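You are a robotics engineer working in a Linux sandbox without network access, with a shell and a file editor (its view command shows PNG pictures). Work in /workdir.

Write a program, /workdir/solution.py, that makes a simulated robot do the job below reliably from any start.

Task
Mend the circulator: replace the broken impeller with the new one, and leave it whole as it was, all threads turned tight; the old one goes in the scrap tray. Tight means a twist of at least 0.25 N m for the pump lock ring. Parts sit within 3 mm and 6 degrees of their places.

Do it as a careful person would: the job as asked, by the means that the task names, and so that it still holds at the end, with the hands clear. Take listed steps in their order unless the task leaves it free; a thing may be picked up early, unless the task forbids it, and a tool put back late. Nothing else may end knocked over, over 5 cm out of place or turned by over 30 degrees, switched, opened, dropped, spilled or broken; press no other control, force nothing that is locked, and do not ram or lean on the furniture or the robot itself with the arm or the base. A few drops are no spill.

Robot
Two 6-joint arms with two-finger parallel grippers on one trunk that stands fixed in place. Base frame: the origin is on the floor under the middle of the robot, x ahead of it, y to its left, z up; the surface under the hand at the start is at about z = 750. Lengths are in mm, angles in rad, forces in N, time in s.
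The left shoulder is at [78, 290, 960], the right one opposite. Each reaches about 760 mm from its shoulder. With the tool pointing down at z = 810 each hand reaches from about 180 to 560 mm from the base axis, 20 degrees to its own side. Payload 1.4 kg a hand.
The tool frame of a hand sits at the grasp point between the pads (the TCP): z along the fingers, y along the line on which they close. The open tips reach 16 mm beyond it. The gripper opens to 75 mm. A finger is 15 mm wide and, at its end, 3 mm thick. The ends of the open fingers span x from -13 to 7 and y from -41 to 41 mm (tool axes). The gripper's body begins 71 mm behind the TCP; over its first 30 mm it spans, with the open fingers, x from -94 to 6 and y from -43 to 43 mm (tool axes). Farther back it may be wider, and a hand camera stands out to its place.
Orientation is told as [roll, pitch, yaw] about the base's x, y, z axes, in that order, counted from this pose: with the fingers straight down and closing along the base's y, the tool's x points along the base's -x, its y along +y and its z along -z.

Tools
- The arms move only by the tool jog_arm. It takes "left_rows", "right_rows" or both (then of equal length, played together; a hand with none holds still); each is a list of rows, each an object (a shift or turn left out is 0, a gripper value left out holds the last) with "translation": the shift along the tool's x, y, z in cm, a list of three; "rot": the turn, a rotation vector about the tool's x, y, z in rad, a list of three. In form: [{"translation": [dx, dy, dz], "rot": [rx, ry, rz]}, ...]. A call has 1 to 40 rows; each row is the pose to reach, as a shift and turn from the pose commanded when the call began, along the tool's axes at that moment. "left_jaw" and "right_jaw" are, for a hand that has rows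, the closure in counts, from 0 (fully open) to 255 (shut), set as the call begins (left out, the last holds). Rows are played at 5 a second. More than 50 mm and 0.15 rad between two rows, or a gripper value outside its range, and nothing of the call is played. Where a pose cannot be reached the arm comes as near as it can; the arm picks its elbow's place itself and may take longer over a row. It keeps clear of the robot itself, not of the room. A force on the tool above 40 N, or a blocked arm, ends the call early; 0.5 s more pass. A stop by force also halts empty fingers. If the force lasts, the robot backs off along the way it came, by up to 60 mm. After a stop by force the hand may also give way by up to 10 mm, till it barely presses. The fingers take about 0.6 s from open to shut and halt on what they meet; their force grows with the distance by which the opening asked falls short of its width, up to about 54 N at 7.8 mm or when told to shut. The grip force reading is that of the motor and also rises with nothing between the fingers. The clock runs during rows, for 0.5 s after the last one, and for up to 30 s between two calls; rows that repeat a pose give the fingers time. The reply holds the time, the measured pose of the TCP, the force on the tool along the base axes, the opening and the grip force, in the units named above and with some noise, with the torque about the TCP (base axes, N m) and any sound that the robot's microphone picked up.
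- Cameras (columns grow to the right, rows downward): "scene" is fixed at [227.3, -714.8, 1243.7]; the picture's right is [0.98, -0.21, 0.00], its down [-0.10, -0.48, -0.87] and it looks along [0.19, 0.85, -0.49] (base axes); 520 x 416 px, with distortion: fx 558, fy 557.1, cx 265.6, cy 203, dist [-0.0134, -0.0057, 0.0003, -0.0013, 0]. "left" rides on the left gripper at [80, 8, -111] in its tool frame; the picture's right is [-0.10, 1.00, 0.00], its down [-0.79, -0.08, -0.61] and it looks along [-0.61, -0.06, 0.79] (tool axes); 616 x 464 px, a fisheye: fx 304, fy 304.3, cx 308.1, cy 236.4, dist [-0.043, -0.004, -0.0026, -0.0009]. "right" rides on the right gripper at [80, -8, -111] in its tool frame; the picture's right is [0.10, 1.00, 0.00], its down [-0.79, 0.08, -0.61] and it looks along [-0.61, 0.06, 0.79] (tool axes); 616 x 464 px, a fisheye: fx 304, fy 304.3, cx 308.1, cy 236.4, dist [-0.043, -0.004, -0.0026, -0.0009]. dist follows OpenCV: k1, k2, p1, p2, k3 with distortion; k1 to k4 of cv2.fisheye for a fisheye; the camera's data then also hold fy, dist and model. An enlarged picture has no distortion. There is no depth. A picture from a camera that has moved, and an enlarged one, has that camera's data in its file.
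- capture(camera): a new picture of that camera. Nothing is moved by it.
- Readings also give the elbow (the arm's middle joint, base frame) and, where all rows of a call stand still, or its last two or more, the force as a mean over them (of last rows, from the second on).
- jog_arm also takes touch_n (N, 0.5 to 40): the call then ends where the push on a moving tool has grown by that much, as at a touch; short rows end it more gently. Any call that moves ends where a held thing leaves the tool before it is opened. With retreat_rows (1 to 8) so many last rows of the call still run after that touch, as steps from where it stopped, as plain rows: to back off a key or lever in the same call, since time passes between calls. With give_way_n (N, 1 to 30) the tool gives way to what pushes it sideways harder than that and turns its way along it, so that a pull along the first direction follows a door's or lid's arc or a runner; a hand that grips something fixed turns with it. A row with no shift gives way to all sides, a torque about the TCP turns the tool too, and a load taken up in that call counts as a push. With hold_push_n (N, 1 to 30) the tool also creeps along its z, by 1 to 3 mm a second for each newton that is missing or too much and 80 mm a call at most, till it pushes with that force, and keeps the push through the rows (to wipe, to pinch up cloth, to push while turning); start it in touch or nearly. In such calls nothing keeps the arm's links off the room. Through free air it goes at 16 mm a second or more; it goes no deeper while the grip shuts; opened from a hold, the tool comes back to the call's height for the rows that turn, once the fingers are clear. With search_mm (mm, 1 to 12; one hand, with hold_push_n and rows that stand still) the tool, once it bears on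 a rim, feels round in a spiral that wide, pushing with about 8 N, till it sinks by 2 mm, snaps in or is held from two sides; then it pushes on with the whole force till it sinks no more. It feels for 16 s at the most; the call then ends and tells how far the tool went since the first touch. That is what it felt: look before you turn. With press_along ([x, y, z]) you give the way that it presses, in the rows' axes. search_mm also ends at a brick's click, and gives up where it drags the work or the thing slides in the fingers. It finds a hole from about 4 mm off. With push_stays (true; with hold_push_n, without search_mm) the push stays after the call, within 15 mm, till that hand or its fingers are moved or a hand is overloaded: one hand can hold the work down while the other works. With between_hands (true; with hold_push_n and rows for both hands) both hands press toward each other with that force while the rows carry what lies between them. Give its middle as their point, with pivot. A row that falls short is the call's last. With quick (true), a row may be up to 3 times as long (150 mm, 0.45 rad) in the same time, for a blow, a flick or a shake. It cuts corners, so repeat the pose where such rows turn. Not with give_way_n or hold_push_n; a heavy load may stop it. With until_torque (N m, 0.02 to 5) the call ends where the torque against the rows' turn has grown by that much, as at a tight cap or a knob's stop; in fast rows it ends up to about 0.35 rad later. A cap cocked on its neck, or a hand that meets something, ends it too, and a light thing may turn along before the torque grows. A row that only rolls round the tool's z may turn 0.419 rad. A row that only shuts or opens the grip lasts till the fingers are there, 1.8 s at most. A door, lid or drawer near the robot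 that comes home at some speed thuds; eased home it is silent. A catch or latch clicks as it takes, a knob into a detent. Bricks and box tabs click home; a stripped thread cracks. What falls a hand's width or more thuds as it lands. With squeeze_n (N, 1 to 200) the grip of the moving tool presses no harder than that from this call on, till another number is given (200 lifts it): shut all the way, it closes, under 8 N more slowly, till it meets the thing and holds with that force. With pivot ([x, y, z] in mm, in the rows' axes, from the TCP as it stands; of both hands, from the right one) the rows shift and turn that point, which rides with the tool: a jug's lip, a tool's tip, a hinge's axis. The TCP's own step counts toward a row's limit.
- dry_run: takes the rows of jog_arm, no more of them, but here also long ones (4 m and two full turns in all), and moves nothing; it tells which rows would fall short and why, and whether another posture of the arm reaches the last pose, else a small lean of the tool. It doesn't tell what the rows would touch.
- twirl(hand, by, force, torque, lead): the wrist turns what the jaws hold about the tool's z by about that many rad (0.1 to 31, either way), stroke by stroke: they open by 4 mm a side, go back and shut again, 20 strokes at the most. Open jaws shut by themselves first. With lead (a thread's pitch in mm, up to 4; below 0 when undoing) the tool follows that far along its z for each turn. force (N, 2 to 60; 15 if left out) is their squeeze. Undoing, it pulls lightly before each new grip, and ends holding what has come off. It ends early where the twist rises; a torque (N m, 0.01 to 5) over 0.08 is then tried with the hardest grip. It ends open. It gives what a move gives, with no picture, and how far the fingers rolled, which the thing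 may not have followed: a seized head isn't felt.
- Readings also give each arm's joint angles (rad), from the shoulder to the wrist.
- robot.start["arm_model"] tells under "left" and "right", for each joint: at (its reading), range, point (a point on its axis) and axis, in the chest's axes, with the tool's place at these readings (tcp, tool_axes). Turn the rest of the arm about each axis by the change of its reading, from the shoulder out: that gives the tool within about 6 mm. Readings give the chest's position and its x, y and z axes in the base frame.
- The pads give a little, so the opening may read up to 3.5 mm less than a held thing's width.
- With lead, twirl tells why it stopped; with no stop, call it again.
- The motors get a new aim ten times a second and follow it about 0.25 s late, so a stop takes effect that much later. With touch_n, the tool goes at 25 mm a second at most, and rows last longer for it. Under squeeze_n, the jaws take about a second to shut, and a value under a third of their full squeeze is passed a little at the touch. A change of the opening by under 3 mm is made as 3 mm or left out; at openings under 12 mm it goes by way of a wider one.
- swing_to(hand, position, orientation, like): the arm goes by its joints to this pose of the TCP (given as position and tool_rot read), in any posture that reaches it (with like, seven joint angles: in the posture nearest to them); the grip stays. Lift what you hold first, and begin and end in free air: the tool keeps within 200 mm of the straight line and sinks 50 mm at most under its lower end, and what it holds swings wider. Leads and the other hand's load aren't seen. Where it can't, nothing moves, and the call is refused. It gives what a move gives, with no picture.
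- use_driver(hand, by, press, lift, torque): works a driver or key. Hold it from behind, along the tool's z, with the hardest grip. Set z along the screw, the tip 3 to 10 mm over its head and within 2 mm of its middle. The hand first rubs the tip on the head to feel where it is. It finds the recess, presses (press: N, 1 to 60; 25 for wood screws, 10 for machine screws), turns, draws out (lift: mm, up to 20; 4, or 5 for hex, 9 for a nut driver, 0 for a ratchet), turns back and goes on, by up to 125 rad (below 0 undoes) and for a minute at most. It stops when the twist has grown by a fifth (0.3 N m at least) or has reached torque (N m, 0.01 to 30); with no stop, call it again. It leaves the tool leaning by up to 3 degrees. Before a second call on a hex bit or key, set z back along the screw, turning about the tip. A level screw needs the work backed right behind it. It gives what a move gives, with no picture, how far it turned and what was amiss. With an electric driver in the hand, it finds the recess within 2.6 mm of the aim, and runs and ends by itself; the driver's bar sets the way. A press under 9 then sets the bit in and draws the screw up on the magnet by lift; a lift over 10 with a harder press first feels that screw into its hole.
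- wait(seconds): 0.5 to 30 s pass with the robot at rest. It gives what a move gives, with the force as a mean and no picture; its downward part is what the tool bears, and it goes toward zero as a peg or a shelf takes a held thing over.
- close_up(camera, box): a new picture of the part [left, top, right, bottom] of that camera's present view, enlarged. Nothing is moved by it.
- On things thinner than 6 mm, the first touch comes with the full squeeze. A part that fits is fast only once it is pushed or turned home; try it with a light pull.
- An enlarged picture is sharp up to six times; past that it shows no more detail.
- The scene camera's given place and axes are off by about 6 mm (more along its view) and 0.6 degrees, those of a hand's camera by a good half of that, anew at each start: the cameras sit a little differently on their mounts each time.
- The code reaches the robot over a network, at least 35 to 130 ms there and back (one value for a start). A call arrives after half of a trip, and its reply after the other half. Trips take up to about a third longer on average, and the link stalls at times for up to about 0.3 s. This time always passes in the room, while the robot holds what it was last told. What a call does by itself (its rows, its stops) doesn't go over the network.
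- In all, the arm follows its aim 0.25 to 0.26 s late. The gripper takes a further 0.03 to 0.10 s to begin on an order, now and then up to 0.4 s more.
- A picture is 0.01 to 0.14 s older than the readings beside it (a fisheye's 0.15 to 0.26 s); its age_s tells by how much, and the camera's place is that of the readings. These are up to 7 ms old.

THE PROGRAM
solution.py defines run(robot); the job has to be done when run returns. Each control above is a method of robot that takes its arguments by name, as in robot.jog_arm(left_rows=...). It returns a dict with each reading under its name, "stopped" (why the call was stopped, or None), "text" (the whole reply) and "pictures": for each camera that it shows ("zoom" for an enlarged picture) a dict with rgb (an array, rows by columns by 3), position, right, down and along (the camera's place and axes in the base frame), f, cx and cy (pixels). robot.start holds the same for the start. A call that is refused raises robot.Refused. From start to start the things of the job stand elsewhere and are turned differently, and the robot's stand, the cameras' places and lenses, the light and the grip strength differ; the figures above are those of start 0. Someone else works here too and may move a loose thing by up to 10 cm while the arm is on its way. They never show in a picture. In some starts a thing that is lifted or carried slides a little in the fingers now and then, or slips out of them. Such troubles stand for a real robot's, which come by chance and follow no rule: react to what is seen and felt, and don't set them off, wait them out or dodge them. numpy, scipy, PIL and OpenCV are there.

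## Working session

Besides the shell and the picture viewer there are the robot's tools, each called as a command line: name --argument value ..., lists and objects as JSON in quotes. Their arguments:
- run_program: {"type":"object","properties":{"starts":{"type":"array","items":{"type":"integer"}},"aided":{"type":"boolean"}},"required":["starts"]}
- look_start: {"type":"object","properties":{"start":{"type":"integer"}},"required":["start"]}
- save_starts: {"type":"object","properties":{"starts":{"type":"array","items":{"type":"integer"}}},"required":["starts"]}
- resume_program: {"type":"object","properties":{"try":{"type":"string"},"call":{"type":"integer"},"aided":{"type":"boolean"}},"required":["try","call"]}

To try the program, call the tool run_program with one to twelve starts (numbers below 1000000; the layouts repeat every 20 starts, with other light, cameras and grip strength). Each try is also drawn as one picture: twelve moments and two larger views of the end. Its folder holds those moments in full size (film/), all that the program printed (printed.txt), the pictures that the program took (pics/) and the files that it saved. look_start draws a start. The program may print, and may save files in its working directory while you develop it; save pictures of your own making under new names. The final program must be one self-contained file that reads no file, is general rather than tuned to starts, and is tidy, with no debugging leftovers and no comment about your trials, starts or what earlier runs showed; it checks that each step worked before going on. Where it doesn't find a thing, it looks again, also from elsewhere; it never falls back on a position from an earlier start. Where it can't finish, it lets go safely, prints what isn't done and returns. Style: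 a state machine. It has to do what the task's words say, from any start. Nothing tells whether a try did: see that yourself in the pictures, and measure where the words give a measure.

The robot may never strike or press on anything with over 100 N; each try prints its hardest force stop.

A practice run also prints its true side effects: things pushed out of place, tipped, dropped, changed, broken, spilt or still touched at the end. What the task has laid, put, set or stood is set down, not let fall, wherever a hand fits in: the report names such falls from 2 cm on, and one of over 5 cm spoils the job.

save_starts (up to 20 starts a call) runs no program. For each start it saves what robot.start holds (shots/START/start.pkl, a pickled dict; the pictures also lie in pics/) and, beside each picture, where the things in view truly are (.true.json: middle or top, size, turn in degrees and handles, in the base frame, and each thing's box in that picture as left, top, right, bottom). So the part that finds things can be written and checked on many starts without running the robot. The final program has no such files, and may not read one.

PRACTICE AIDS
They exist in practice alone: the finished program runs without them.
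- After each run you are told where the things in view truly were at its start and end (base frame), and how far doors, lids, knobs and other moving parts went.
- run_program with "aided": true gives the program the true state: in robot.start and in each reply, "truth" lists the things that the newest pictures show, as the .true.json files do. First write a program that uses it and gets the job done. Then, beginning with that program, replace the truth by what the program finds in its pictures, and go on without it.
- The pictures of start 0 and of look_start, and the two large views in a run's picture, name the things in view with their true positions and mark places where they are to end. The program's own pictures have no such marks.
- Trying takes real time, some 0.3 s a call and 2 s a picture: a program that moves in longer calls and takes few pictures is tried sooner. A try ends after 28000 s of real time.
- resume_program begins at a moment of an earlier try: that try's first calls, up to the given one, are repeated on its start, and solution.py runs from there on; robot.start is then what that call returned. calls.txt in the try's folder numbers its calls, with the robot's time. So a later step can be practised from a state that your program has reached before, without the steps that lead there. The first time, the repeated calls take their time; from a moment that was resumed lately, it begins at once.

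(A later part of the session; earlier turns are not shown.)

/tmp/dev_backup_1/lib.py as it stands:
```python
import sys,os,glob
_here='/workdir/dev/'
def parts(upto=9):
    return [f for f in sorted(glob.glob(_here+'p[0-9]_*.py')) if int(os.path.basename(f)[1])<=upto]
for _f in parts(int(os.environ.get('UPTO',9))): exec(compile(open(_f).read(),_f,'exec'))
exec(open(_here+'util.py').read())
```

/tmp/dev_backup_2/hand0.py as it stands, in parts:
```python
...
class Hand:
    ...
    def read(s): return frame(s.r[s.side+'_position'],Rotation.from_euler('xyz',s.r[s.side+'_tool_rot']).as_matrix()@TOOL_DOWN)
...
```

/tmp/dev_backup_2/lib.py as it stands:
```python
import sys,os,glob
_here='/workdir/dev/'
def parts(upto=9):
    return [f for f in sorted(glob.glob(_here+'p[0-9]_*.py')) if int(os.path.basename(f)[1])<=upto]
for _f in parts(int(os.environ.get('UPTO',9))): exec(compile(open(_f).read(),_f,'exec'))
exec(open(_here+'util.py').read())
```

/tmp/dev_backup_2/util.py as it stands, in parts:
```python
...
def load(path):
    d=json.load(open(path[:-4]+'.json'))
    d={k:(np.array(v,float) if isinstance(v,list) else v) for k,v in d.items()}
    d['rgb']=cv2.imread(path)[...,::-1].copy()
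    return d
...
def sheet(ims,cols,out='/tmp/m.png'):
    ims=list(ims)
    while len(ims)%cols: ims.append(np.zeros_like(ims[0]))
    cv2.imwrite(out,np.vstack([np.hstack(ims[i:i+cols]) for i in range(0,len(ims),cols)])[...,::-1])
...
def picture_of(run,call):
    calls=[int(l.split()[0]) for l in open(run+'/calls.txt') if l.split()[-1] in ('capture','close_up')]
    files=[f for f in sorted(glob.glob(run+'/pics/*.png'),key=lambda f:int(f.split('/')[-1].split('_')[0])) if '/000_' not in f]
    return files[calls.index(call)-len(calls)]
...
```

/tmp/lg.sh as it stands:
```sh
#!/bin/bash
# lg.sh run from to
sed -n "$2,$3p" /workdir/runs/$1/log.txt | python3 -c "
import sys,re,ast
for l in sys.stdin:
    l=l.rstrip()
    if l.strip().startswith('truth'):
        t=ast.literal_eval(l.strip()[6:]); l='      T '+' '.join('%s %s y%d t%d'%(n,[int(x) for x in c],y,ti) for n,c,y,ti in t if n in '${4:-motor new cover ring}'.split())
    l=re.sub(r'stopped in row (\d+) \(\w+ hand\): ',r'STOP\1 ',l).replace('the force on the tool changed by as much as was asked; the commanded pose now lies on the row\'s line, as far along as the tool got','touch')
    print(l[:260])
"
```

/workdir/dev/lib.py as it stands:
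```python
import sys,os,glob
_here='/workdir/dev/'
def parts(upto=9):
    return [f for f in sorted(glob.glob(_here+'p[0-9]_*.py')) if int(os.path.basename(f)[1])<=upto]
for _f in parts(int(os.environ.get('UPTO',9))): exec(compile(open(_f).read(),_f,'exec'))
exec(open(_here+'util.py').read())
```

```bash
cd /workdir; L=$(grep -n "SLIP ('FIT', 'new'" runs/024_start60/log.txt | head -1 | cut -d: -f1); /tmp/lg.sh 024_start60 $L $((L+260)) "new" | grep -v -E "^      #.* [23]  at" | cut -c1-200
```

```text
   SLIP ('FIT', 'new', 1, 0.4)
   TROUBLE the left hand was stopped: INDUCED SLIP ('FIT', 'new', 1, 0.4)
== RECOVER new impeller call 266 t444
      #267 t446 l 3 {'squeeze_n': 200, 'left_jaw': 167} at [437.7 118.9 886.3] miss [0.1 0.1 0. ] [0.  0.1 0.1] F [0.6, -0.3, -0.4] T [0.01, -0.04, 0.01] gap 26.1 lee 0.60
      #269 t449 l 10  at [ 300.2  139.8 1000.3] miss [ 0.2 -0.2  0.3] [-0.1 -0.1 -0.2] F [0.4, 0.4, 0.7] T [-0.01, 0.03, 0.01] gap 26.1 lee 0.44
   fit 84 (084) pump 0.71 344
== CHOOSE new impeller call 270 t449
== SEARCH new impeller call 270 t449
   plan left 0.3 -0.1
      #271 t453 l 12  at [446.9 -17.8 893. ] miss [0.3 0.8 0.6] [-0.1 -0.3  0.3] F [-0.2, 1.5, 0.4] T [-0.04, -0.02, 0.0] gap 26.1 lee 0.30
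   fit 85 (085) pump 0.85 404
   fit 86 (085) new impeller 0.62 68
   look new impeller from pump [ 0.43  4.42 68.81] tilt [-3.8   2.25] in tool [15.14  4.27 67.81] error [ 3.4   5.26 -3.12] [ 2.31  0.11 -1.23]
      T new [444, 110, 764] y-169 t0
== CHOOSE new impeller call 272 t453
== TAKE new impeller call 272 t453
   plan left 0.3 0.0
   fit 87 (087) pump 0.88 411
   fit 88 (087) new impeller 0.56 61
   fit 89 (087) new impeller 0.56 91
   fit 90 (090) new impeller 0.5 55
   fit 91 (090) new impeller 0.46 58
   fit 92 (090) new impeller 0.39 69
   look new impeller from pump [ 0.43  4.42 68.81] tilt [-3.8   2.25] in tool [13.53  3.16 67.86] error [ 1.99  3.7  -3.59] [ 2.21  0.09 -1.52]
      T new [444, 110, 764] y-169 t0
   TROUBLE the new impeller is not where it was
== RECOVER new impeller call 275 t456
      #277 t464 l 12  at [ 302.4  138.7 1001.4] miss [ 2.4 -1.3  1.4] [-0.4 -0.7  0.3] F [-0.5, 0.4, 0.6] T [0.01, -0.02, 0.04] gap 26.1 lee 0.43
   fit 93 (093) pump 0.72 342
== CHOOSE new impeller call 278 t464
== SEARCH new impeller call 278 t464
   plan left 0.3 -0.1
      #279 t468 l 12  at [443.6 -17.1 892.4] miss [-3.1  1.6  0. ] [-0.2 -0.2  0.2] F [-0.3, 0.9, 0.0] T [-0.06, -0.01, 0.0] gap 26.1 lee 0.31
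   fit 94 (094) pump 0.85 407
   fit 95 (094) new impeller 0.65 70
   look new impeller from pump [ 0.7   4.29 70.02] tilt [-6.01  0.34] in tool [12.12  3.93 67.22] error [ 3.45  4.6  -3.06] [ 2.23  0.16 -1.25]
      T new [444, 110, 764] y-169 t0
== CHOOSE new impeller call 280 t468
== TAKE new impeller call 280 t468
   plan left 0.3 0.0
      #281 t471 l 4  at [444.1 -14.5 888.1] miss [-0.   0.1 -4.3] [ 0.2  0.8 -0.4] F [1.0, -0.2, 0.4] T [0.01, 0.01, -0.05] gap 26.1 lee 0.37
   fit 96 (096) pump 0.89 412
   fit 97 (096) new impeller 0.56 60
   fit 98 (096) new impeller 0.55 90
   fit 99 (099) new impeller 0.51 48
   fit 100 (099) new impeller 0.43 59
   fit 101 (099) new impeller 0.58 46
   look new impeller from pump [ 0.7   4.29 70.02] tilt [-6.01  0.34] in tool [18.98  0.17 65.35] error [ 3.11  4.28 -3.54] [ 2.26  0.09 -1.26]
      T new [444, 110, 764] y-169 t0
   TROUBLE the new impeller is not where it was
== RECOVER new impeller call 283 t471
      #285 t480 l 12  at [ 298.8  137.3 1002.3] miss [-1.2 -2.7  2.3] [ 0.2 -0.8  0.1] F [1.4, -0.2, 0.2] T [0.0, 0.02, 0.01] gap 26.1 lee 0.42
   fit 102 (102) pump 0.69 321
== CHOOSE new impeller call 286 t480
== SEARCH new impeller call 286 t480
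   plan left 0.3 -0.1
      #287 t483 l 12  at [444.8 -16.3 894.7] miss [-1.8  2.4  2.3] [-0.1 -0.1  0.4] F [-1.3, 0.4, -0.6] T [0.01, -0.02, -0.02] gap 26.1 lee 0.28
   fit 103 (103) pump 0.88 415
   fit 104 (103) new impeller 0.61 67
   look new impeller from pump [ 0.56  4.52 68.16] tilt [-0.5   1.86] in tool [15.99  2.18 71.46] error [ 3.11  4.45 -3.24] [ 2.25  0.05 -1.24]
      T new [444, 110, 764] y-169 t0
== CHOOSE new impeller call 288 t483
== TAKE new impeller call 288 t483
   plan left 0.3 0.0
   fit 105 (105) pump 0.87 409
   fit 106 (105) new impeller 0.63 71
   look new impeller from pump [ 0.26  4.23 67.82] tilt [-2.23  6.3 ] in tool [13.13  4.1  66.83] error [ 1.66  2.55 -4.3 ] [ 2.19  0.19 -1.59]
      T new [444, 110, 764] y-169 t0
   fit 107 (107) pump 0.83 387
   fit 108 (107) new impeller 0.6 67
   look new impeller from pump [ 0.6   4.29 65.59] tilt [-1.48 10.48] in tool [18.8   4.99 67.3 ] error [ 2.01  2.66 -3.68] [ 2.22  0.14 -1.41]
      T new [444, 110, 764] y-169 t0
   fit 109 (109) pump 0.89 386
   fit 110 (109) new impeller 0.59 79
   fit 111 (109) new impeller 0.56 72
   fit 112 (112) new impeller 0.47 68
   fit 113 (112) new impeller 0.43 61
   fit 114 (112) new impeller 0.56 99
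   look new impeller from pump [ 0.6   4.29 65.59] tilt [-1.48 10.48] in tool [ 9.54  1.79 44.87] error [ 2.29  2.98 -3.94] [ 2.18  0.15 -1.39]
      T new [444, 110, 764] y-169 t0
   TROUBLE the new impeller is not where it was
== RECOVER new impeller call 298 t493
      #299 t498 l 4  at [447.1  -8.6 882.8] miss [ 1.1 -0.2 -1.2] [ 0.1  0.  -0. ] F [0.4, 1.1, -1.5] T [0.0, -0.04, -0.03] gap 26.1 lee 0.44
      #300 t501 l 12  at [300.4 141.7 998.8] miss [ 0.4  1.7 -1.2] [-0.8 -0.2 -0.5] F [-1.0, 1.8, -0.7] T [-0.03, 0.01, -0.02] gap 26.1 lee 0.44
   fit 115 (115) pump 0.73 342
== CHOOSE new impeller call 301 t501
== SEARCH new impeller call 301 t501
   plan left 0.3 -0.1
      #302 t505 l 12  at [448.  -17.2 896.6] miss [1.3 1.5 4.2] [-0.  -0.3  0.5] F [-2.3, 3.2, -0.7] T [0.01, -0.03, -0.04] gap 26.1 lee 0.26
   fit 116 (116) pump 0.86 407
   fit 117 (116) new impeller 0.6 66
   fit 118 (116) new impeller 0.6 68
   look new impeller from pump [ 0.41  3.86 67.93] tilt [0.86 6.19] in tool [19.36  2.07 72.76] error [ 3.04  4.76 -2.9 ] [ 2.24  0.07 -1.25]
      T new [444, 110, 764] y-169 t0
== CHOOSE new impeller call 303 t505
== TAKE new impeller call 303 t505
   plan left 0.3 0.0
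      #304 t508 l 4  at [445.8 -12.7 887.5] miss [-1.6 -0.8 -4.9] [ 0.6  0.5 -0.6] F [-2.5, 2.4, -1.2] T [0.0, -0.01, 0.02] gap 26.1 lee 0.34
   fit 119 (119) pump 0.85 403
   fit 120 (119) new impeller 0.63 71
   look new impeller from pump [ 0.51  3.8  66.3 ] tilt [ 1.92 11.58] in tool [13.04  6.1  69.3 ] error [ 1.96  3.05 -3.61] [ 2.25  0.08 -1.49]
      T new [444, 110, 764] y-169 t0
   fit 121 (121) pump 0.85 400
   fit 122 (121) new impeller 0.61 68
   look new impeller from pump [ 1.01  4.06 63.51] tilt [ 3.82 17.65] in tool [14.9   7.73 65.57] error [ 2.34  3.48 -3.85] [ 2.08  0.   -1.38]
      T new [444, 110, 764] y-169 t0
   fit 123 (123) pump 0.83 404
   fit 124 (123) new impeller 0.74 68
   look new impeller from pump [ 1.72  4.63 61.51] tilt [ 0.26 19.11] in tool [ 7.78  6.47 45.54] error [ 2.57  3.2  -4.61] [ 2.16  0.2  -1.3 ]
      T new [444, 110, 764] y-169 t0
      #320 t525 l 3 {'squeeze_n': 35, 'left_jaw': 255} at [451.1 -12.5 834.9] miss [  0.6  -5.3 -11.7] [-0.5 -0.1 -0.4] F [-0.2, -1.4, 8.0] T [0.29, 0.02, -0.02] gap 10.1 lee 0.57
      #321 t528 l 10 {'touch_n': 12} at [451.2 -13.1 837. ] miss [  0.1  -0.6 -21.9] [ 2.3 -0.2  0.2] F [0.6, -4.7, -0.6] T [0.37, -0.05, 0.03] gap 9.4 lee 0.55
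      #322 t530 l 5  at [451.5   3.4 852.8] miss [  0.3  16.5 -31.2] [4.7 2.2 1.3] F [1.7, -3.8, -9.1] T [0.26, -0.12, 0.03] gap 5.9 lee 0.49
   TROUBLE the new impeller has slipped
== RECOVER new impeller call 322 t530
      #327 t536 l 3 {'squeeze_n': 200, 'left_jaw': 167} at [447.5 -14.9 839.4] miss [-3.7  0.4 -0.1] [-0.1  1.   0.1] F [-1.1, -0.1, -1.1] T [0.02, -0.01, 0.0] gap 25.7 lee 0.48
      #328 t538 l 6  at [448.6 -13.2 881.2] miss [ 1.1  1.7 -2.8] [0.3 0.5 0.2] F [0.4, -0.5, 0.0] T [-0.02, -0.01, -0.01] gap 25.7 lee 0.42
      #329 t541 l 12  at [ 301.7  140.1 1003.6] miss [1.7 0.1 3.6] [-0.6 -0.2  0.1] F [0.1, -0.6, 0.2] T [-0.02, 0.01, -0.02] gap 25.7 lee 0.42
   fit 125 (125) pump 0.72 343
== CHOOSE new impeller call 330 t541
== SEARCH new impeller call 330 t541
   plan left 0.3 -0.1
      #331 t545 l 12  at [445.  -16.7 893.6] miss [-1.6  2.   1.2] [ 0.2 -0.2  0.3] F [-0.9, 1.4, -1.1] T [-0.02, 0.0, 0.05] gap 25.7 lee 0.28
   fit 126 (126) pump 0.87 411
   fit 127 (126) new impeller 0.57 60
   fit 128 (126) new impeller 0.6 65
   fit 129 (129) new impeller 0.4 62
   fit 130 (129) new impeller 0.31 56
   fit 131 (129) new impeller 0.47 42
   look new impeller from pump [ 0.   0.  70.4] tilt [0. 0.] in tool [15.57 -2.1  67.9 ] error [ 4.04  4.49 -3.05] [ 2.26  0.11 -0.94]
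      T new [444, 110, 764] y-169 t0
      #334 t553 l 12  at [ 301.4  137.7 1000.3] miss [ 1.4 -2.3  0.3] [-0.   0.3 -0.4] F [0.4, 0.4, -0.1] T [-0.01, 0.05, -0.01] gap 25.7 lee 0.42
   fit 132 (132) pump 0.7 338
   fit 133 (132) new impeller 0.39 68
      #336 t556 l 7  at [259.4 241.9 959.7] miss [-0.6  1.9 -0.3] [-0.  -0.2 -0. ] F [-1.3, -0.4, -0.9] T [0.01, 0.05, 0.0] gap 25.7 lee 0.49
   fit 134 (134) pump 0.67 326
   fit 135 (134) new impeller 0.52 58
      #338 t561 l 11  at [330.9  52.8 958. ] miss [ 0.9  2.8 -2. ] [0.1 0.  0.3] F [0.9, -0.6, 1.1] T [-0.01, 0.0, 0.02] gap 25.7 lee 0.57
   fit 136 (136) pump 0.79 375
   fit 137 (136) new impeller 0.64 99
      #340 t565 l 8  at [212.1 118.9 959.6] miss [ 2.1 -1.1 -0.4] [ 0.3 -0.  -0.3] F [0.5, 0.9, 0.3] T [0.0, 0.0, -0.02] gap 25.7 lee 0.37
   fit 138 (138) pump 0.61 133
   fit 139 (138) pump 0.62 141
   fit 140 (138) pump 0.31 84
   fit 141 (138) new impeller 0.35 62
      #342 t578 l 11  at [249.6 328.6 978.2] miss [-0.4 -1.4 -1.8] [-0.2  0.4  0.3] F [0.1, -0.5, -0.3] T [0.02, 0.04, 0.0] gap 25.7 lee 0.27
      #343 t580 r 10  at [ 295.4 -140.2 1000.1] miss [-4.6 -0.2  0.1] [0.4 0.4 0.4] F [-0.7, -0.8, -0.3] T [-0.05, 0.01, 0.01] gap 26.1 lee 0.40
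   fit 142 (142) pump 0.86 364
   fit 143 (142) new impeller 0.5 87
      #345 t584 r 7  at [ 261.8 -239.5  959.2] miss [ 1.8  0.5 -0.8] [-0.3 -0.4 -0.2] F [0.3, -0.4, -1.8] T [0.02, -0.02, -0.02] gap 26.1 lee 0.49
   fit 144 (144) pump 0.86 349
   fit 145 (144) new impeller 0.55 91
      #347 t589 r 11  at [329.3 -51.4 960. ] miss [-0.7 -1.4 -0. ] [-0.  -0.1 -0.5] F [-1.6, -1.0, 0.4] T [-0.01, -0.01, -0.01] gap 26.1 lee 0.52
   fit 146 (146) pump 0.91 375
   fit 147 (146) new impeller 0.39 69
      #349 t592 r 8  at [ 212.3 -117.9  960. ] miss [ 2.3  2.1 -0. ] [ 0.  -0.1  0.4] F [-0.5, 0.6, -0.4] T [-0.03, 0.0, -0.01] gap 26.1 lee 0.36
   fit 148 (148) pump 0.96 174
   fit 149 (148) pump 0.96 174
   fit 150 (148) pump 0.92 165
   fit 151 (148) new impeller 0.43 76
   TROUBLE the new impeller is not to be found
== RECOVER new impeller call 350 t592
      #352 t603 r 6  at [ 297.6 -140.   999.4] miss [-2.4 -0.  -0.6] [ 0.2  0.4 -0.1] F [-2.0, -0.4, -0.5] T [-0.01, -0.01, -0.02] gap 26.1 lee 0.42
   fit 152 (152) pump 0.86 365
== CHOOSE new impeller call 353 t603
== SEARCH new impeller call 353 t603
   plan right 0.3 0.0
      #354 t606 r 11  at [448.5 -21.3 895.1] miss [ 1.9 -2.3  2.7] [-0.2 -0.7  0.4] F [-0.8, -1.0, 0.6] T [-0.05, -0.01, 0.03] gap 26.1 lee 0.34
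   fit 153 (153) pump 0.86 391
   fit 154 (153) new impeller 0.55 59
   fit 155 (153) new impeller 0.65 116
   look new impeller from pump [-4.95 -0.62 82.79] tilt [-3.29 -0.41] in tool [25.4   7.   54.32] error [ 2.05 -1.84 -0.21] [-0.64 -0.99  0.52]
      T new [444, 110, 764] y-169 t0
== CHOOSE new impeller call 355 t606
== TAKE new impeller call 355 t606
   plan right 0.3 0.0
   fit 156 (156) pump 0.86 396
   fit 157 (156) new impeller 0.54 93
   fit 158 (156) new impeller 0.6 100
   look new impeller from pump [-2.72  5.76 72.91] tilt [-7.52 -4.05] in tool [12.52  6.55 62.62] error [ 1.79 -1.82 -0.57] [-0.73 -0.92  0.55]
      T new [444, 110, 764] y-169 t0
   fit 159 (159) pump 0.91 403
   fit 160 (159) new impeller 0.62 98
   look new impeller from pump [-2.22  5.57 71.85] tilt [-14.18  -6.52] in tool [19.87 -3.07 65.07] error [ 1.75 -1.73 -0.19] [-0.81 -0.98  0.49]
      T new [444, 110, 764] y-169 t0
   fit 161 (161) pump 0.87 365
   fit 162 (161) new impeller 0.67 59
   look new impeller from pump [-0.12  1.21 61.03] tilt [-8.85  2.14] in tool [17.93 -5.61 53.2 ] error [ 2.64 -2.59 -0.47] [-1.04 -0.7   0.36]
      T new [444, 110, 764] y-169 t0
      #368 t625 r 3 {'squeeze_n': 35, 'right_jaw': 255} at [441.8 -18.8 838.6] miss [-0.1 -1.7 -0.8] [-0.5 -0.1 -0.2] F [-0.1, -2.2, 0.8] T [0.27, -0.01, 0.02] gap 6.2 lee 0.52
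      #369 t626 r 3 {'squeeze_n': 200, 'right_jaw': 167} at [442.4 -17.6 836.8] miss [ 0.6  1.2 -1.8] [0.3 0.  0. ] F [0.5, -0.9, 0.5] T [0.01, 0.02, 0.01] gap 26.1 lee 0.51
   TROUBLE the fingers have missed the new impeller
== RECOVER new impeller call 369 t626
      #370 t628 r 7  at [441.9 -17.9 889.6] miss [-0.5 -0.3 -2.8] [-0.2  0.3  0.1] F [-0.4, 0.3, 0.3] T [0.01, 0.02, 0.0] gap 26.1 lee 0.45
      #371 t631 r 11  at [ 299.6 -138.4 1003.5] miss [-0.4  1.6  3.5] [ 0.1 -0.2 -0.1] F [0.2, 0.4, 0.5] T [0.01, 0.0, -0.02] gap 26.1 lee 0.40
   fit 163 (163) pump 0.85 359
== CHOOSE new impeller call 372 t631
== TAKE cover call 372 t631
   plan right 0.4 0.0
      #373 t633 r 3 {'squeeze_n': 200, 'right_jaw': 85} at [ 293.9 -132.1 1006.5] miss [ 0.1 -0.1  0. ] [0. 0. 0.] F [0.0, 0.6, 0.7] T [-0.01, 0.03, 0.01] gap 49.9 lee 0.40
      #374 t635 r 8  at [331.6 -70.8 894.2] miss [-0.1  0.6  1.8] [ 0.5  0.2 -0. ] F [0.3, 0.7, 0.4] T [-0.01, 0.04, 0.03] gap 49.9 lee 0.78
   fit 164 (164) cover 0.89 202
   look cover from pump [-111.92  -47.52    2.18] tilt [-0.48 -0.02] in tool [ 50.23   3.01 133.09] error [-3.16  3.8   2.53] [-0.85 -1.19  0.56]
      T new [444, 110, 764] y-169 t0
      #377 t639 r 6  at [336.7 -64.4 824. ] miss [3.2 2.2 3.1] [-0.1 -0.3  0.1] F [-0.4, 0.2, 0.0] T [0.01, 0.01, -0.03] gap 49.9 lee 0.83
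   fit 165 (165) cover 0.98 220
   look cover from pump [-112.54  -47.32    2.53] tilt [-0.44 -0.05] in tool [20.66  1.41 60.04] error [-3.16  3.8   2.53] [-0.85 -1.19  0.56]
      T new [444, 110, 764] y-169 t0
   fit 166 (166) cover 0.95 214
   look cover from pump [-113.7   -46.45    2.49] tilt [-0.44  0.03] in tool [13.31  1.43 44.46] error [-3.16  3.8   2.53] [-0.85 -1.19  0.56]
      T new [444, 110, 764] y-169 t0
      #386 t649 r 3 {'squeeze_n': 35, 'right_jaw': 255} at [332.7 -65.  783.5] miss [ 1.2  0.9 -0.3] [ 0.5 -0.3 -0.1] F [0.8, -0.1, -0.1] T [0.0, 0.03, 0.0] gap 25.4 lee 0.87
      #387 t652 r 11  at [330.2 -66.6 887.4] miss [-2.5 -1.6 -5. ] [-0.3  0.5 -0.1] F [-0.1, -0.7, -1.8] T [0.03, -0.01, 0.05] gap 25.4 lee 0.77
== CHOOSE cover call 387 t652
== FIT cover call 387 t652
      #388 t654 r 7  at [446.6 -18.1 897.2] miss [0.9 1.  4.8] [ 0.1 -0.3  0.2] F [-3.5, -2.0, -1.1] T [0.0, 0.02, -0.04] gap 25.4 lee 0.42
   fit 167 (167) pump 0.89 404
   fit 168 (168) cover 0.91 182
```

```bash
cd /workdir; /tmp/lg.sh 024_start66 120 590 "motor ring" | grep -E "==|r 19|touch_n|jaw': 255|T motor" | uniq | cut -c1-220 | awk 'NR<200' | tail -75; /tmp/lg.sh 024_start60 150 230 "motor ring" | grep -E "==|l 1[0-9]|r 1[0-9]|touch_n|jaw': 255|T motor|SLIP" | uniq | cut -c1-220
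```

```text
      #150 t282 r 3 {'squeeze_n': 20, 'right_jaw': 255} at [427.    8.9 847.4] miss [-0.7 -0.1 -1.4] [-0.   0.1 -0. ] F [1.1, 0.4, 0.9] T [-0.13, 0.22, 0.01] gap 58.5 lee 0.15
      #151 t286 r 19  at [447.1  29.4 855.4] miss [19.5 24.5  7. ] [  7.   -3.3 -34.1] F [2.3, 2.2, 0.7] T [0.02, -0.01, -0.05] gap 34.3 lee 0.43 STOP14 the held thing left the tool; the commanded pose is now the measure
      #152 t288 r 10 {'touch_n': 12} at [442.5  25.7 875.6] miss [-4.6 -3.7 -3.8] [-1.2  1.3 -0. ] F [0.3, -1.2, -1.6] T [0.02, -0.02, 0.03] gap 0.0 lee 0.39
== RECOVER lock ring call 153 t290
== CHOOSE lock ring call 157 t295
== SEARCH lock ring call 157 t295
      T motor [424, -1, 792] y-95 t0 ring [424, -1, 836] y60 t0
== CHOOSE lock ring call 161 t302
== UNSCREW lock ring call 161 t302
      T motor [424, -1, 792] y-95 t0 ring [424, -1, 836] y60 t0
      #174 t319 r 3 {'squeeze_n': 20, 'right_jaw': 255} at [426.4   8.9 848.2] miss [-0.3 -0.6 -1.1] [-0.3 -0.1 -0.1] F [0.1, -0.1, 0.1] T [0.02, 0.01, 0.0] gap 58.5 lee 0.17
      #175 t322 r 19  at [444.4  27.9 856.1] miss [16.4 23.3  6.9] [  6.   -2.5 -34.5] F [1.7, 1.1, 0.0] T [-0.01, -0.01, 0.01] gap 38.2 lee 0.42 STOP14 the held thing left the tool; the commanded pose is now the measure
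      #176 t325 r 10 {'touch_n': 12} at [442.6  24.3 875.9] miss [-1.8 -3.6 -4.2] [-0.7  0.8  0.1] F [-0.8, -1.3, -0.8] T [-0.02, 0.01, -0.03] gap 0.0 lee 0.39
== RECOVER lock ring call 177 t326
== CHOOSE lock ring call 181 t332
== SEARCH lock ring call 181 t332
      T motor [425, -1, 792] y-94 t0 ring [425, -1, 836] y63 t0
== CHOOSE lock ring call 185 t338
== UNSCREW lock ring call 185 t338
      T motor [425, -1, 792] y-94 t0 ring [425, -1, 836] y63 t0
      #198 t357 r 3 {'squeeze_n': 20, 'right_jaw': 255} at [426.8   9.8 849.4] miss [1.  0.3 1.2] [-0.  -0.1 -0.1] F [-1.0, -0.6, -0.3] T [0.02, 0.02, -0.01] gap 58.5 lee 0.19
      #199 t360 r 19  at [451.1  20.2 857.1] miss [23.8 16.1  6.7] [  6.2  -3.8 -61.3] F [0.2, -4.9, -1.1] T [0.06, 0.04, 0.02] gap 38.5 lee 0.42 STOP11 the held thing left the tool; the commanded pose is now the measure
      #200 t363 r 10 {'touch_n': 12} at [447.3  16.1 878.3] miss [-3.8 -4.1 -2.8] [-0.7  1.5  0.1] F [2.7, 3.1, 0.2] T [-0.03, 0.01, 0.01] gap 0.0 lee 0.39
== RECOVER lock ring call 201 t364
== CHOOSE lock ring call 205 t370
== SEARCH lock ring call 205 t370
      T motor [425, -1, 792] y-93 t0 ring [425, -1, 836] y64 t0
== CHOOSE lock ring call 209 t376
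== UNSCREW lock ring call 209 t376
      T motor [425, -1, 792] y-93 t0 ring [425, -1, 836] y64 t0
      #222 t394 r 3 {'squeeze_n': 20, 'right_jaw': 255} at [426.3   8.8 847.4] miss [-0.2 -0.5 -1.1] [-0.1  0.2  0.1] F [-2.9, -1.2, -0.2] T [0.13, -0.24, 0.02] gap 58.5 lee 0.21
      #223 t398 r 19  at [450.2  20.6 854.4] miss [22.  16.1  6. ] [  6.2  -3.5 -58.5] F [-1.1, -2.4, -0.8] T [-0.04, -0.08, -0.01] gap 35.9 lee 0.42 STOP11 the held thing left the tool; the commanded pose is now the mea
      #224 t400 r 10 {'touch_n': 12} at [448.1  17.8 877.3] miss [-2.1 -2.8 -1.1] [-0.6  0.9  0.1] F [-0.5, 0.0, -0.7] T [-0.01, 0.02, 0.05] gap 0.0 lee 0.38
== RECOVER lock ring call 225 t402
== CHOOSE lock ring call 229 t407
== SEARCH lock ring call 229 t407
      T motor [425, -1, 792] y-93 t0 ring [425, -1, 836] y65 t0
== CHOOSE lock ring call 233 t414
== UNSCREW lock ring call 233 t414
      T motor [425, -1, 792] y-93 t0 ring [425, -1, 836] y65 t0
      #246 t431 r 3 {'squeeze_n': 20, 'right_jaw': 255} at [413.8  28.9 849.2] miss [-1.  -0.3 -0.9] [-0.2  0.4 -0.1] F [0.6, 0.1, 0.6] T [0.08, -0.15, 0.0] gap 58.5 lee 0.21
      #247 t435 r 19  at [440.   42.2 859.2] miss [24.9 19.9  9. ] [  7.4  -3.8 -57.8] F [-1.0, -1.5, -0.5] T [0.07, -0.12, -0.01] gap 24.4 lee 0.42 STOP11 the held thing left the tool; the commanded pose is now the meas
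      #248 t438 r 10 {'touch_n': 12} at [436.8  37.7 877.3] miss [-3.2 -4.5 -5.9] [-1.   1.1 -0.2] F [0.0, 0.1, -0.9] T [0.0, -0.03, -0.02] gap 0.0 lee 0.39
== RECOVER lock ring call 249 t439
== CHOOSE lock ring call 253 t444
== SEARCH lock ring call 253 t444
      T motor [425, -1, 792] y-92 t0 ring [425, -1, 836] y66 t0
== CHOOSE lock ring call 257 t452
== UNSCREW lock ring call 257 t452
      T motor [425, -1, 792] y-92 t0 ring [425, -1, 836] y66 t0
      #272 t472 r 3 {'squeeze_n': 20, 'right_jaw': 255} at [415.5  31.8 847.5] miss [-0.6 -0.7  0. ] [-0.2  0.2  0.1] F [-0.8, -0.7, 0.7] T [0.03, -0.02, 0.01] gap 58.5 lee 0.22
      #273 t476 r 19  at [437.3  55.4 856.1] miss [19.5 27.   7.6] [  7.6  -3.1 -33.8] F [0.6, 1.6, -0.4] T [0.0, -0.01, 0.0] gap 28.6 lee 0.42 STOP14 the held thing left the tool; the commanded pose is now the measured 
      #274 t479 r 10 {'touch_n': 12} at [433.8  52.2 876.9] miss [-3.5 -3.2 -3.2] [-1.4  1.2  0.3] F [0.9, 1.5, -0.5] T [-0.02, -0.01, 0.04] gap 0.0 lee 0.38
== RECOVER lock ring call 275 t480
== CHOOSE lock ring call 279 t486
== SEARCH lock ring call 279 t486
      T motor [425, -1, 792] y-91 t0 ring [425, -1, 836] y67 t0
== CHOOSE lock ring call 283 t492
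== UNSCREW lock ring call 283 t492
      T motor [425, -1, 792] y-91 t0 ring [425, -1, 836] y67 t0
      #296 t510 r 3 {'squeeze_n': 20, 'right_jaw': 255} at [418.   36.9 848.5] miss [-0.8 -0.9 -1.2] [-0.3  0.3  0.2] F [0.8, 1.1, 0.6] T [-0.09, 0.05, -0.04] gap 58.5 lee 0.21
      #297 t515 r 19  at [438.5  61.3 858.5] miss [20.1 26.7  9. ] [  7.   -3.4 -35.4] F [2.2, 1.8, 1.4] T [0.03, -0.02, -0.03] gap 28.9 lee 0.41 STOP14 the held thing left the tool; the commanded pose is now the measure
      #298 t517 r 10 {'touch_n': 12} at [434.7  55.9 878.3] miss [-3.8 -5.4 -4.2] [-1.4  1.3 -0.2] F [0.2, -0.3, -0.2] T [0.03, -0.01, 0.0] gap 0.0 lee 0.38
== RECOVER lock ring call 299 t518
== CHOOSE lock ring call 303 t524
== SEARCH lock ring call 303 t524
      T motor [426, -1, 792] y-90 t0 ring [426, -1, 836] y65 t0
== CHOOSE lock ring call 307 t531
== UNSCREW lock ring call 307 t531
      T motor [426, -1, 792] y-90 t0 ring [426, -1, 836] y65 t0
      #321 t550 r 3 {'squeeze_n': 20, 'right_jaw': 255} at [419.9  41.6 846.2] miss [-0.5 -0.9 -2.8] [-0.3  0.3  0.1] F [-1.8, -0.6, 0.2] T [0.15, -0.48, 0.05] gap 58.5 lee 0.21
      #322 t554 r 19  at [417.9  41.7 847.2] miss [-2.9  2.4  0. ] [ 0.9  0.8 -2.5] F [-2.1, 0.0, 0.0] T [-0.03, -0.1, -0.32] gap 58.8 lee 0.42
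      #323 t557 r 10 {'touch_n': 12} at [420.2  40.4 869. ] miss [ 2.3 -1.3 -2.2] [-0.8 -0.7  2.2] F [-0.4, -0.2, -1.2] T [0.01, 0.01, 0.02] gap 58.8 lee 0.39
== CHOOSE lock ring call 324 t558
== PARK lock ring call 324 t558
      #106 t186 l 3 {'squeeze_n': 20, 'left_jaw': 255} at [449.8 -13.8 848.7] miss [ 0.8 -0.1  1.9] [-0.1 -0.2 -0. ] F [2.9, -3.4, 0.4] T [0.07, 0.06, 0.04] gap 58.9 lee 0.44
      #107 t190 l 14  at [446.3 -19.7 847.5] miss [ 0.8  1.3 -1.9] [ 0. -0.  0.] F [-2.3, 2.4, -0.4] T [-0.25, -0.12, -0.05] gap 58.9 lee 0.32
      #109 t195 l 18  at [447.7 -17.  875.1] miss [-1.5 -2.6  3.5] [-0.3 -0.3 -0.2] F [1.2, -0.9, 0.9] T [0.01, 0.02, 0.05] gap 74.9 lee 0.40
      T motor [446, -18, 792] y-93 t0 ring [446, -18, 835] y116 t0
      #118 t205 l 3 {'squeeze_n': 20, 'left_jaw': 255} at [447.7 -14.3 844.9] miss [-1.8 -0.3 -1.8] [ 0.2  0.4 -0. ] F [0.8, -0.1, 0.8] T [-0.07, -0.1, 0.04] gap 58.1 lee 0.44
      #119 t209 l 14  at [445.1 -20.9 844.7] miss [-1.5  2.1 -0.9] [0.  0.6 0.3] F [2.4, -1.2, 0.5] T [-0.21, -0.05, -0.04] gap 58.1 lee 0.31
      #121 t214 l 18  at [449.6 -15.2 872. ] miss [ 0.3 -0.8  3.3] [ 0.  -0.6  0.1] F [-0.9, -0.2, -0.1] T [0.03, -0.01, 0.0] gap 74.9 lee 0.40
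      T motor [446, -18, 792] y-93 t0 ring [446, -18, 836] y-141 t0
      #129 t224 l 3 {'squeeze_n': 20, 'left_jaw': 255} at [449.2 -13.6 847.4] miss [-0.1 -0.3 -0.6] [-0.2  0.1 -0.1] F [-1.7, 0.5, 1.4] T [0.09, -0.1, 0.07] gap 58.9 lee 0.44
      #130 t228 l 14  at [445.8 -20.1 848.4] miss [0.3 1.5 0.3] [0.1 0.  0.2] F [-3.6, 2.7, -0.7] T [0.01, -0.01, 0.01] gap 58.9 lee 0.32
      #131 t231 l 10 {'touch_n': 12} at [445.8 -20.4 870.7] miss [ 0.  -0.3 -1.7] [0.2 0.3 0.3] F [-0.1, 0.2, -0.7] T [-0.04, 0.03, 0.02] gap 58.9 lee 0.27
      #134 t239 l 3 {'left_jaw': 255} at [446.2 -20.2 907.1] miss [ 0.1 -0.5 -3.1] [0.3 0.2 0. ] F [1.0, -1.3, 0.0] T [0.03, 0.01, -0.01] gap 0.0 lee 0.19
   SLIP ('UNSCREW', 'lock', 2, 1)
   TROUBLE the left hand was stopped: INDUCED SLIP ('UNSCREW', 'lock', 2, 1)
== RECOVER lock ring call 134 t239
      #137 t244 l 12  at [ 301.4  138.9 1001.5] miss [ 1.4 -1.1  1.5] [-0.1 -0.3 -0.1] F [0.0, -1.1, -0.1] T [-0.02, -0.03, 0.01] gap 74.9 lee 0.43
== CHOOSE lock ring call 138 t244
== SEARCH lock ring call 138 t244
      #139 t248 l 12  at [445.4 -17.5 908.7] miss [-0.3  1.6  0.7] [-0.3  0.1  0.2] F [2.8, -2.2, 0.8] T [0.02, 0.01, 0.04] gap 74.9 lee 0.34
      T motor [446, -18, 792] y-93 t0 ring [446, -18, 836] y-38 t0
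== CHOOSE lock ring call 140 t248
== UNSCREW lock ring call 140 t248
      #141 t254 l 19  at [249.2 327.6 979.8] miss [-0.8 -2.4 -0.2] [0.6 0.1 0.1] F [-0.5, -0.3, -1.5] T [0.03, -0.01, 0.02] gap 74.9 lee 0.26
      #142 t258 r 17  at [443.7 -20.  909. ] miss [-2.6 -0.8  1. ] [0.6 0.3 0.3] F [-0.6, -0.3, -0.6] T [0.04, 0.0, 0.0] gap 74.9 lee 0.33
      T motor [446, -18, 792] y-93 t0 ring [446, -18, 836] y-38 t0
      #154 t272 r 3 {'squeeze_n': 20, 'right_jaw': 255} at [447.7 -17.1 846.9] miss [ 0.4 -0.1 -3.7] [-0.1 -0.1 -0.2] F [-1.0, -0.8, -0.4] T [-0.2, 0.21, -0.02] gap 58.9 lee 0.34
      #155 t276 r 15  at [446.5 -20.  846.7] miss [-3.   2.3 -1. ] [ 0.4  1.2 -2.7] F [-0.8, 0.9, 0.3] T [0.03, -0.06, -0.5] gap 58.5 lee 0.41
      #156 t278 r 10 {'touch_n': 12} at [447.2 -22.  867.4] miss [ 0.7 -2.  -3.3] [-0.4 -0.3  2.7] F [0.8, 0.0, -0.5] T [-0.01, 0.02, 0.01] gap 58.5 lee 0.38
== CHOOSE lock ring call 157 t280
```

```bash
cd /workdir; cat > /tmp/t34.py <<'E'
exec(open('/workdir/dev/lib.py').read())
ims=[]
for run,calls in (('024_start60',(272,335,339)),('024_start66',None)):
    run='/workdir/runs/'+run
    caps=[int(l.split()[0]) for l in open(run+'/calls.txt') if l.split()[-1]=='capture']
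    for c in calls or caps[-12:-9]:
        im=load(picture_of(run,c))['rgb']; ims.append(cv2.resize(im,(616,464)))
sheet(ims,3)
E
python3 /tmp/t34.py
```

```text
(no output)
```

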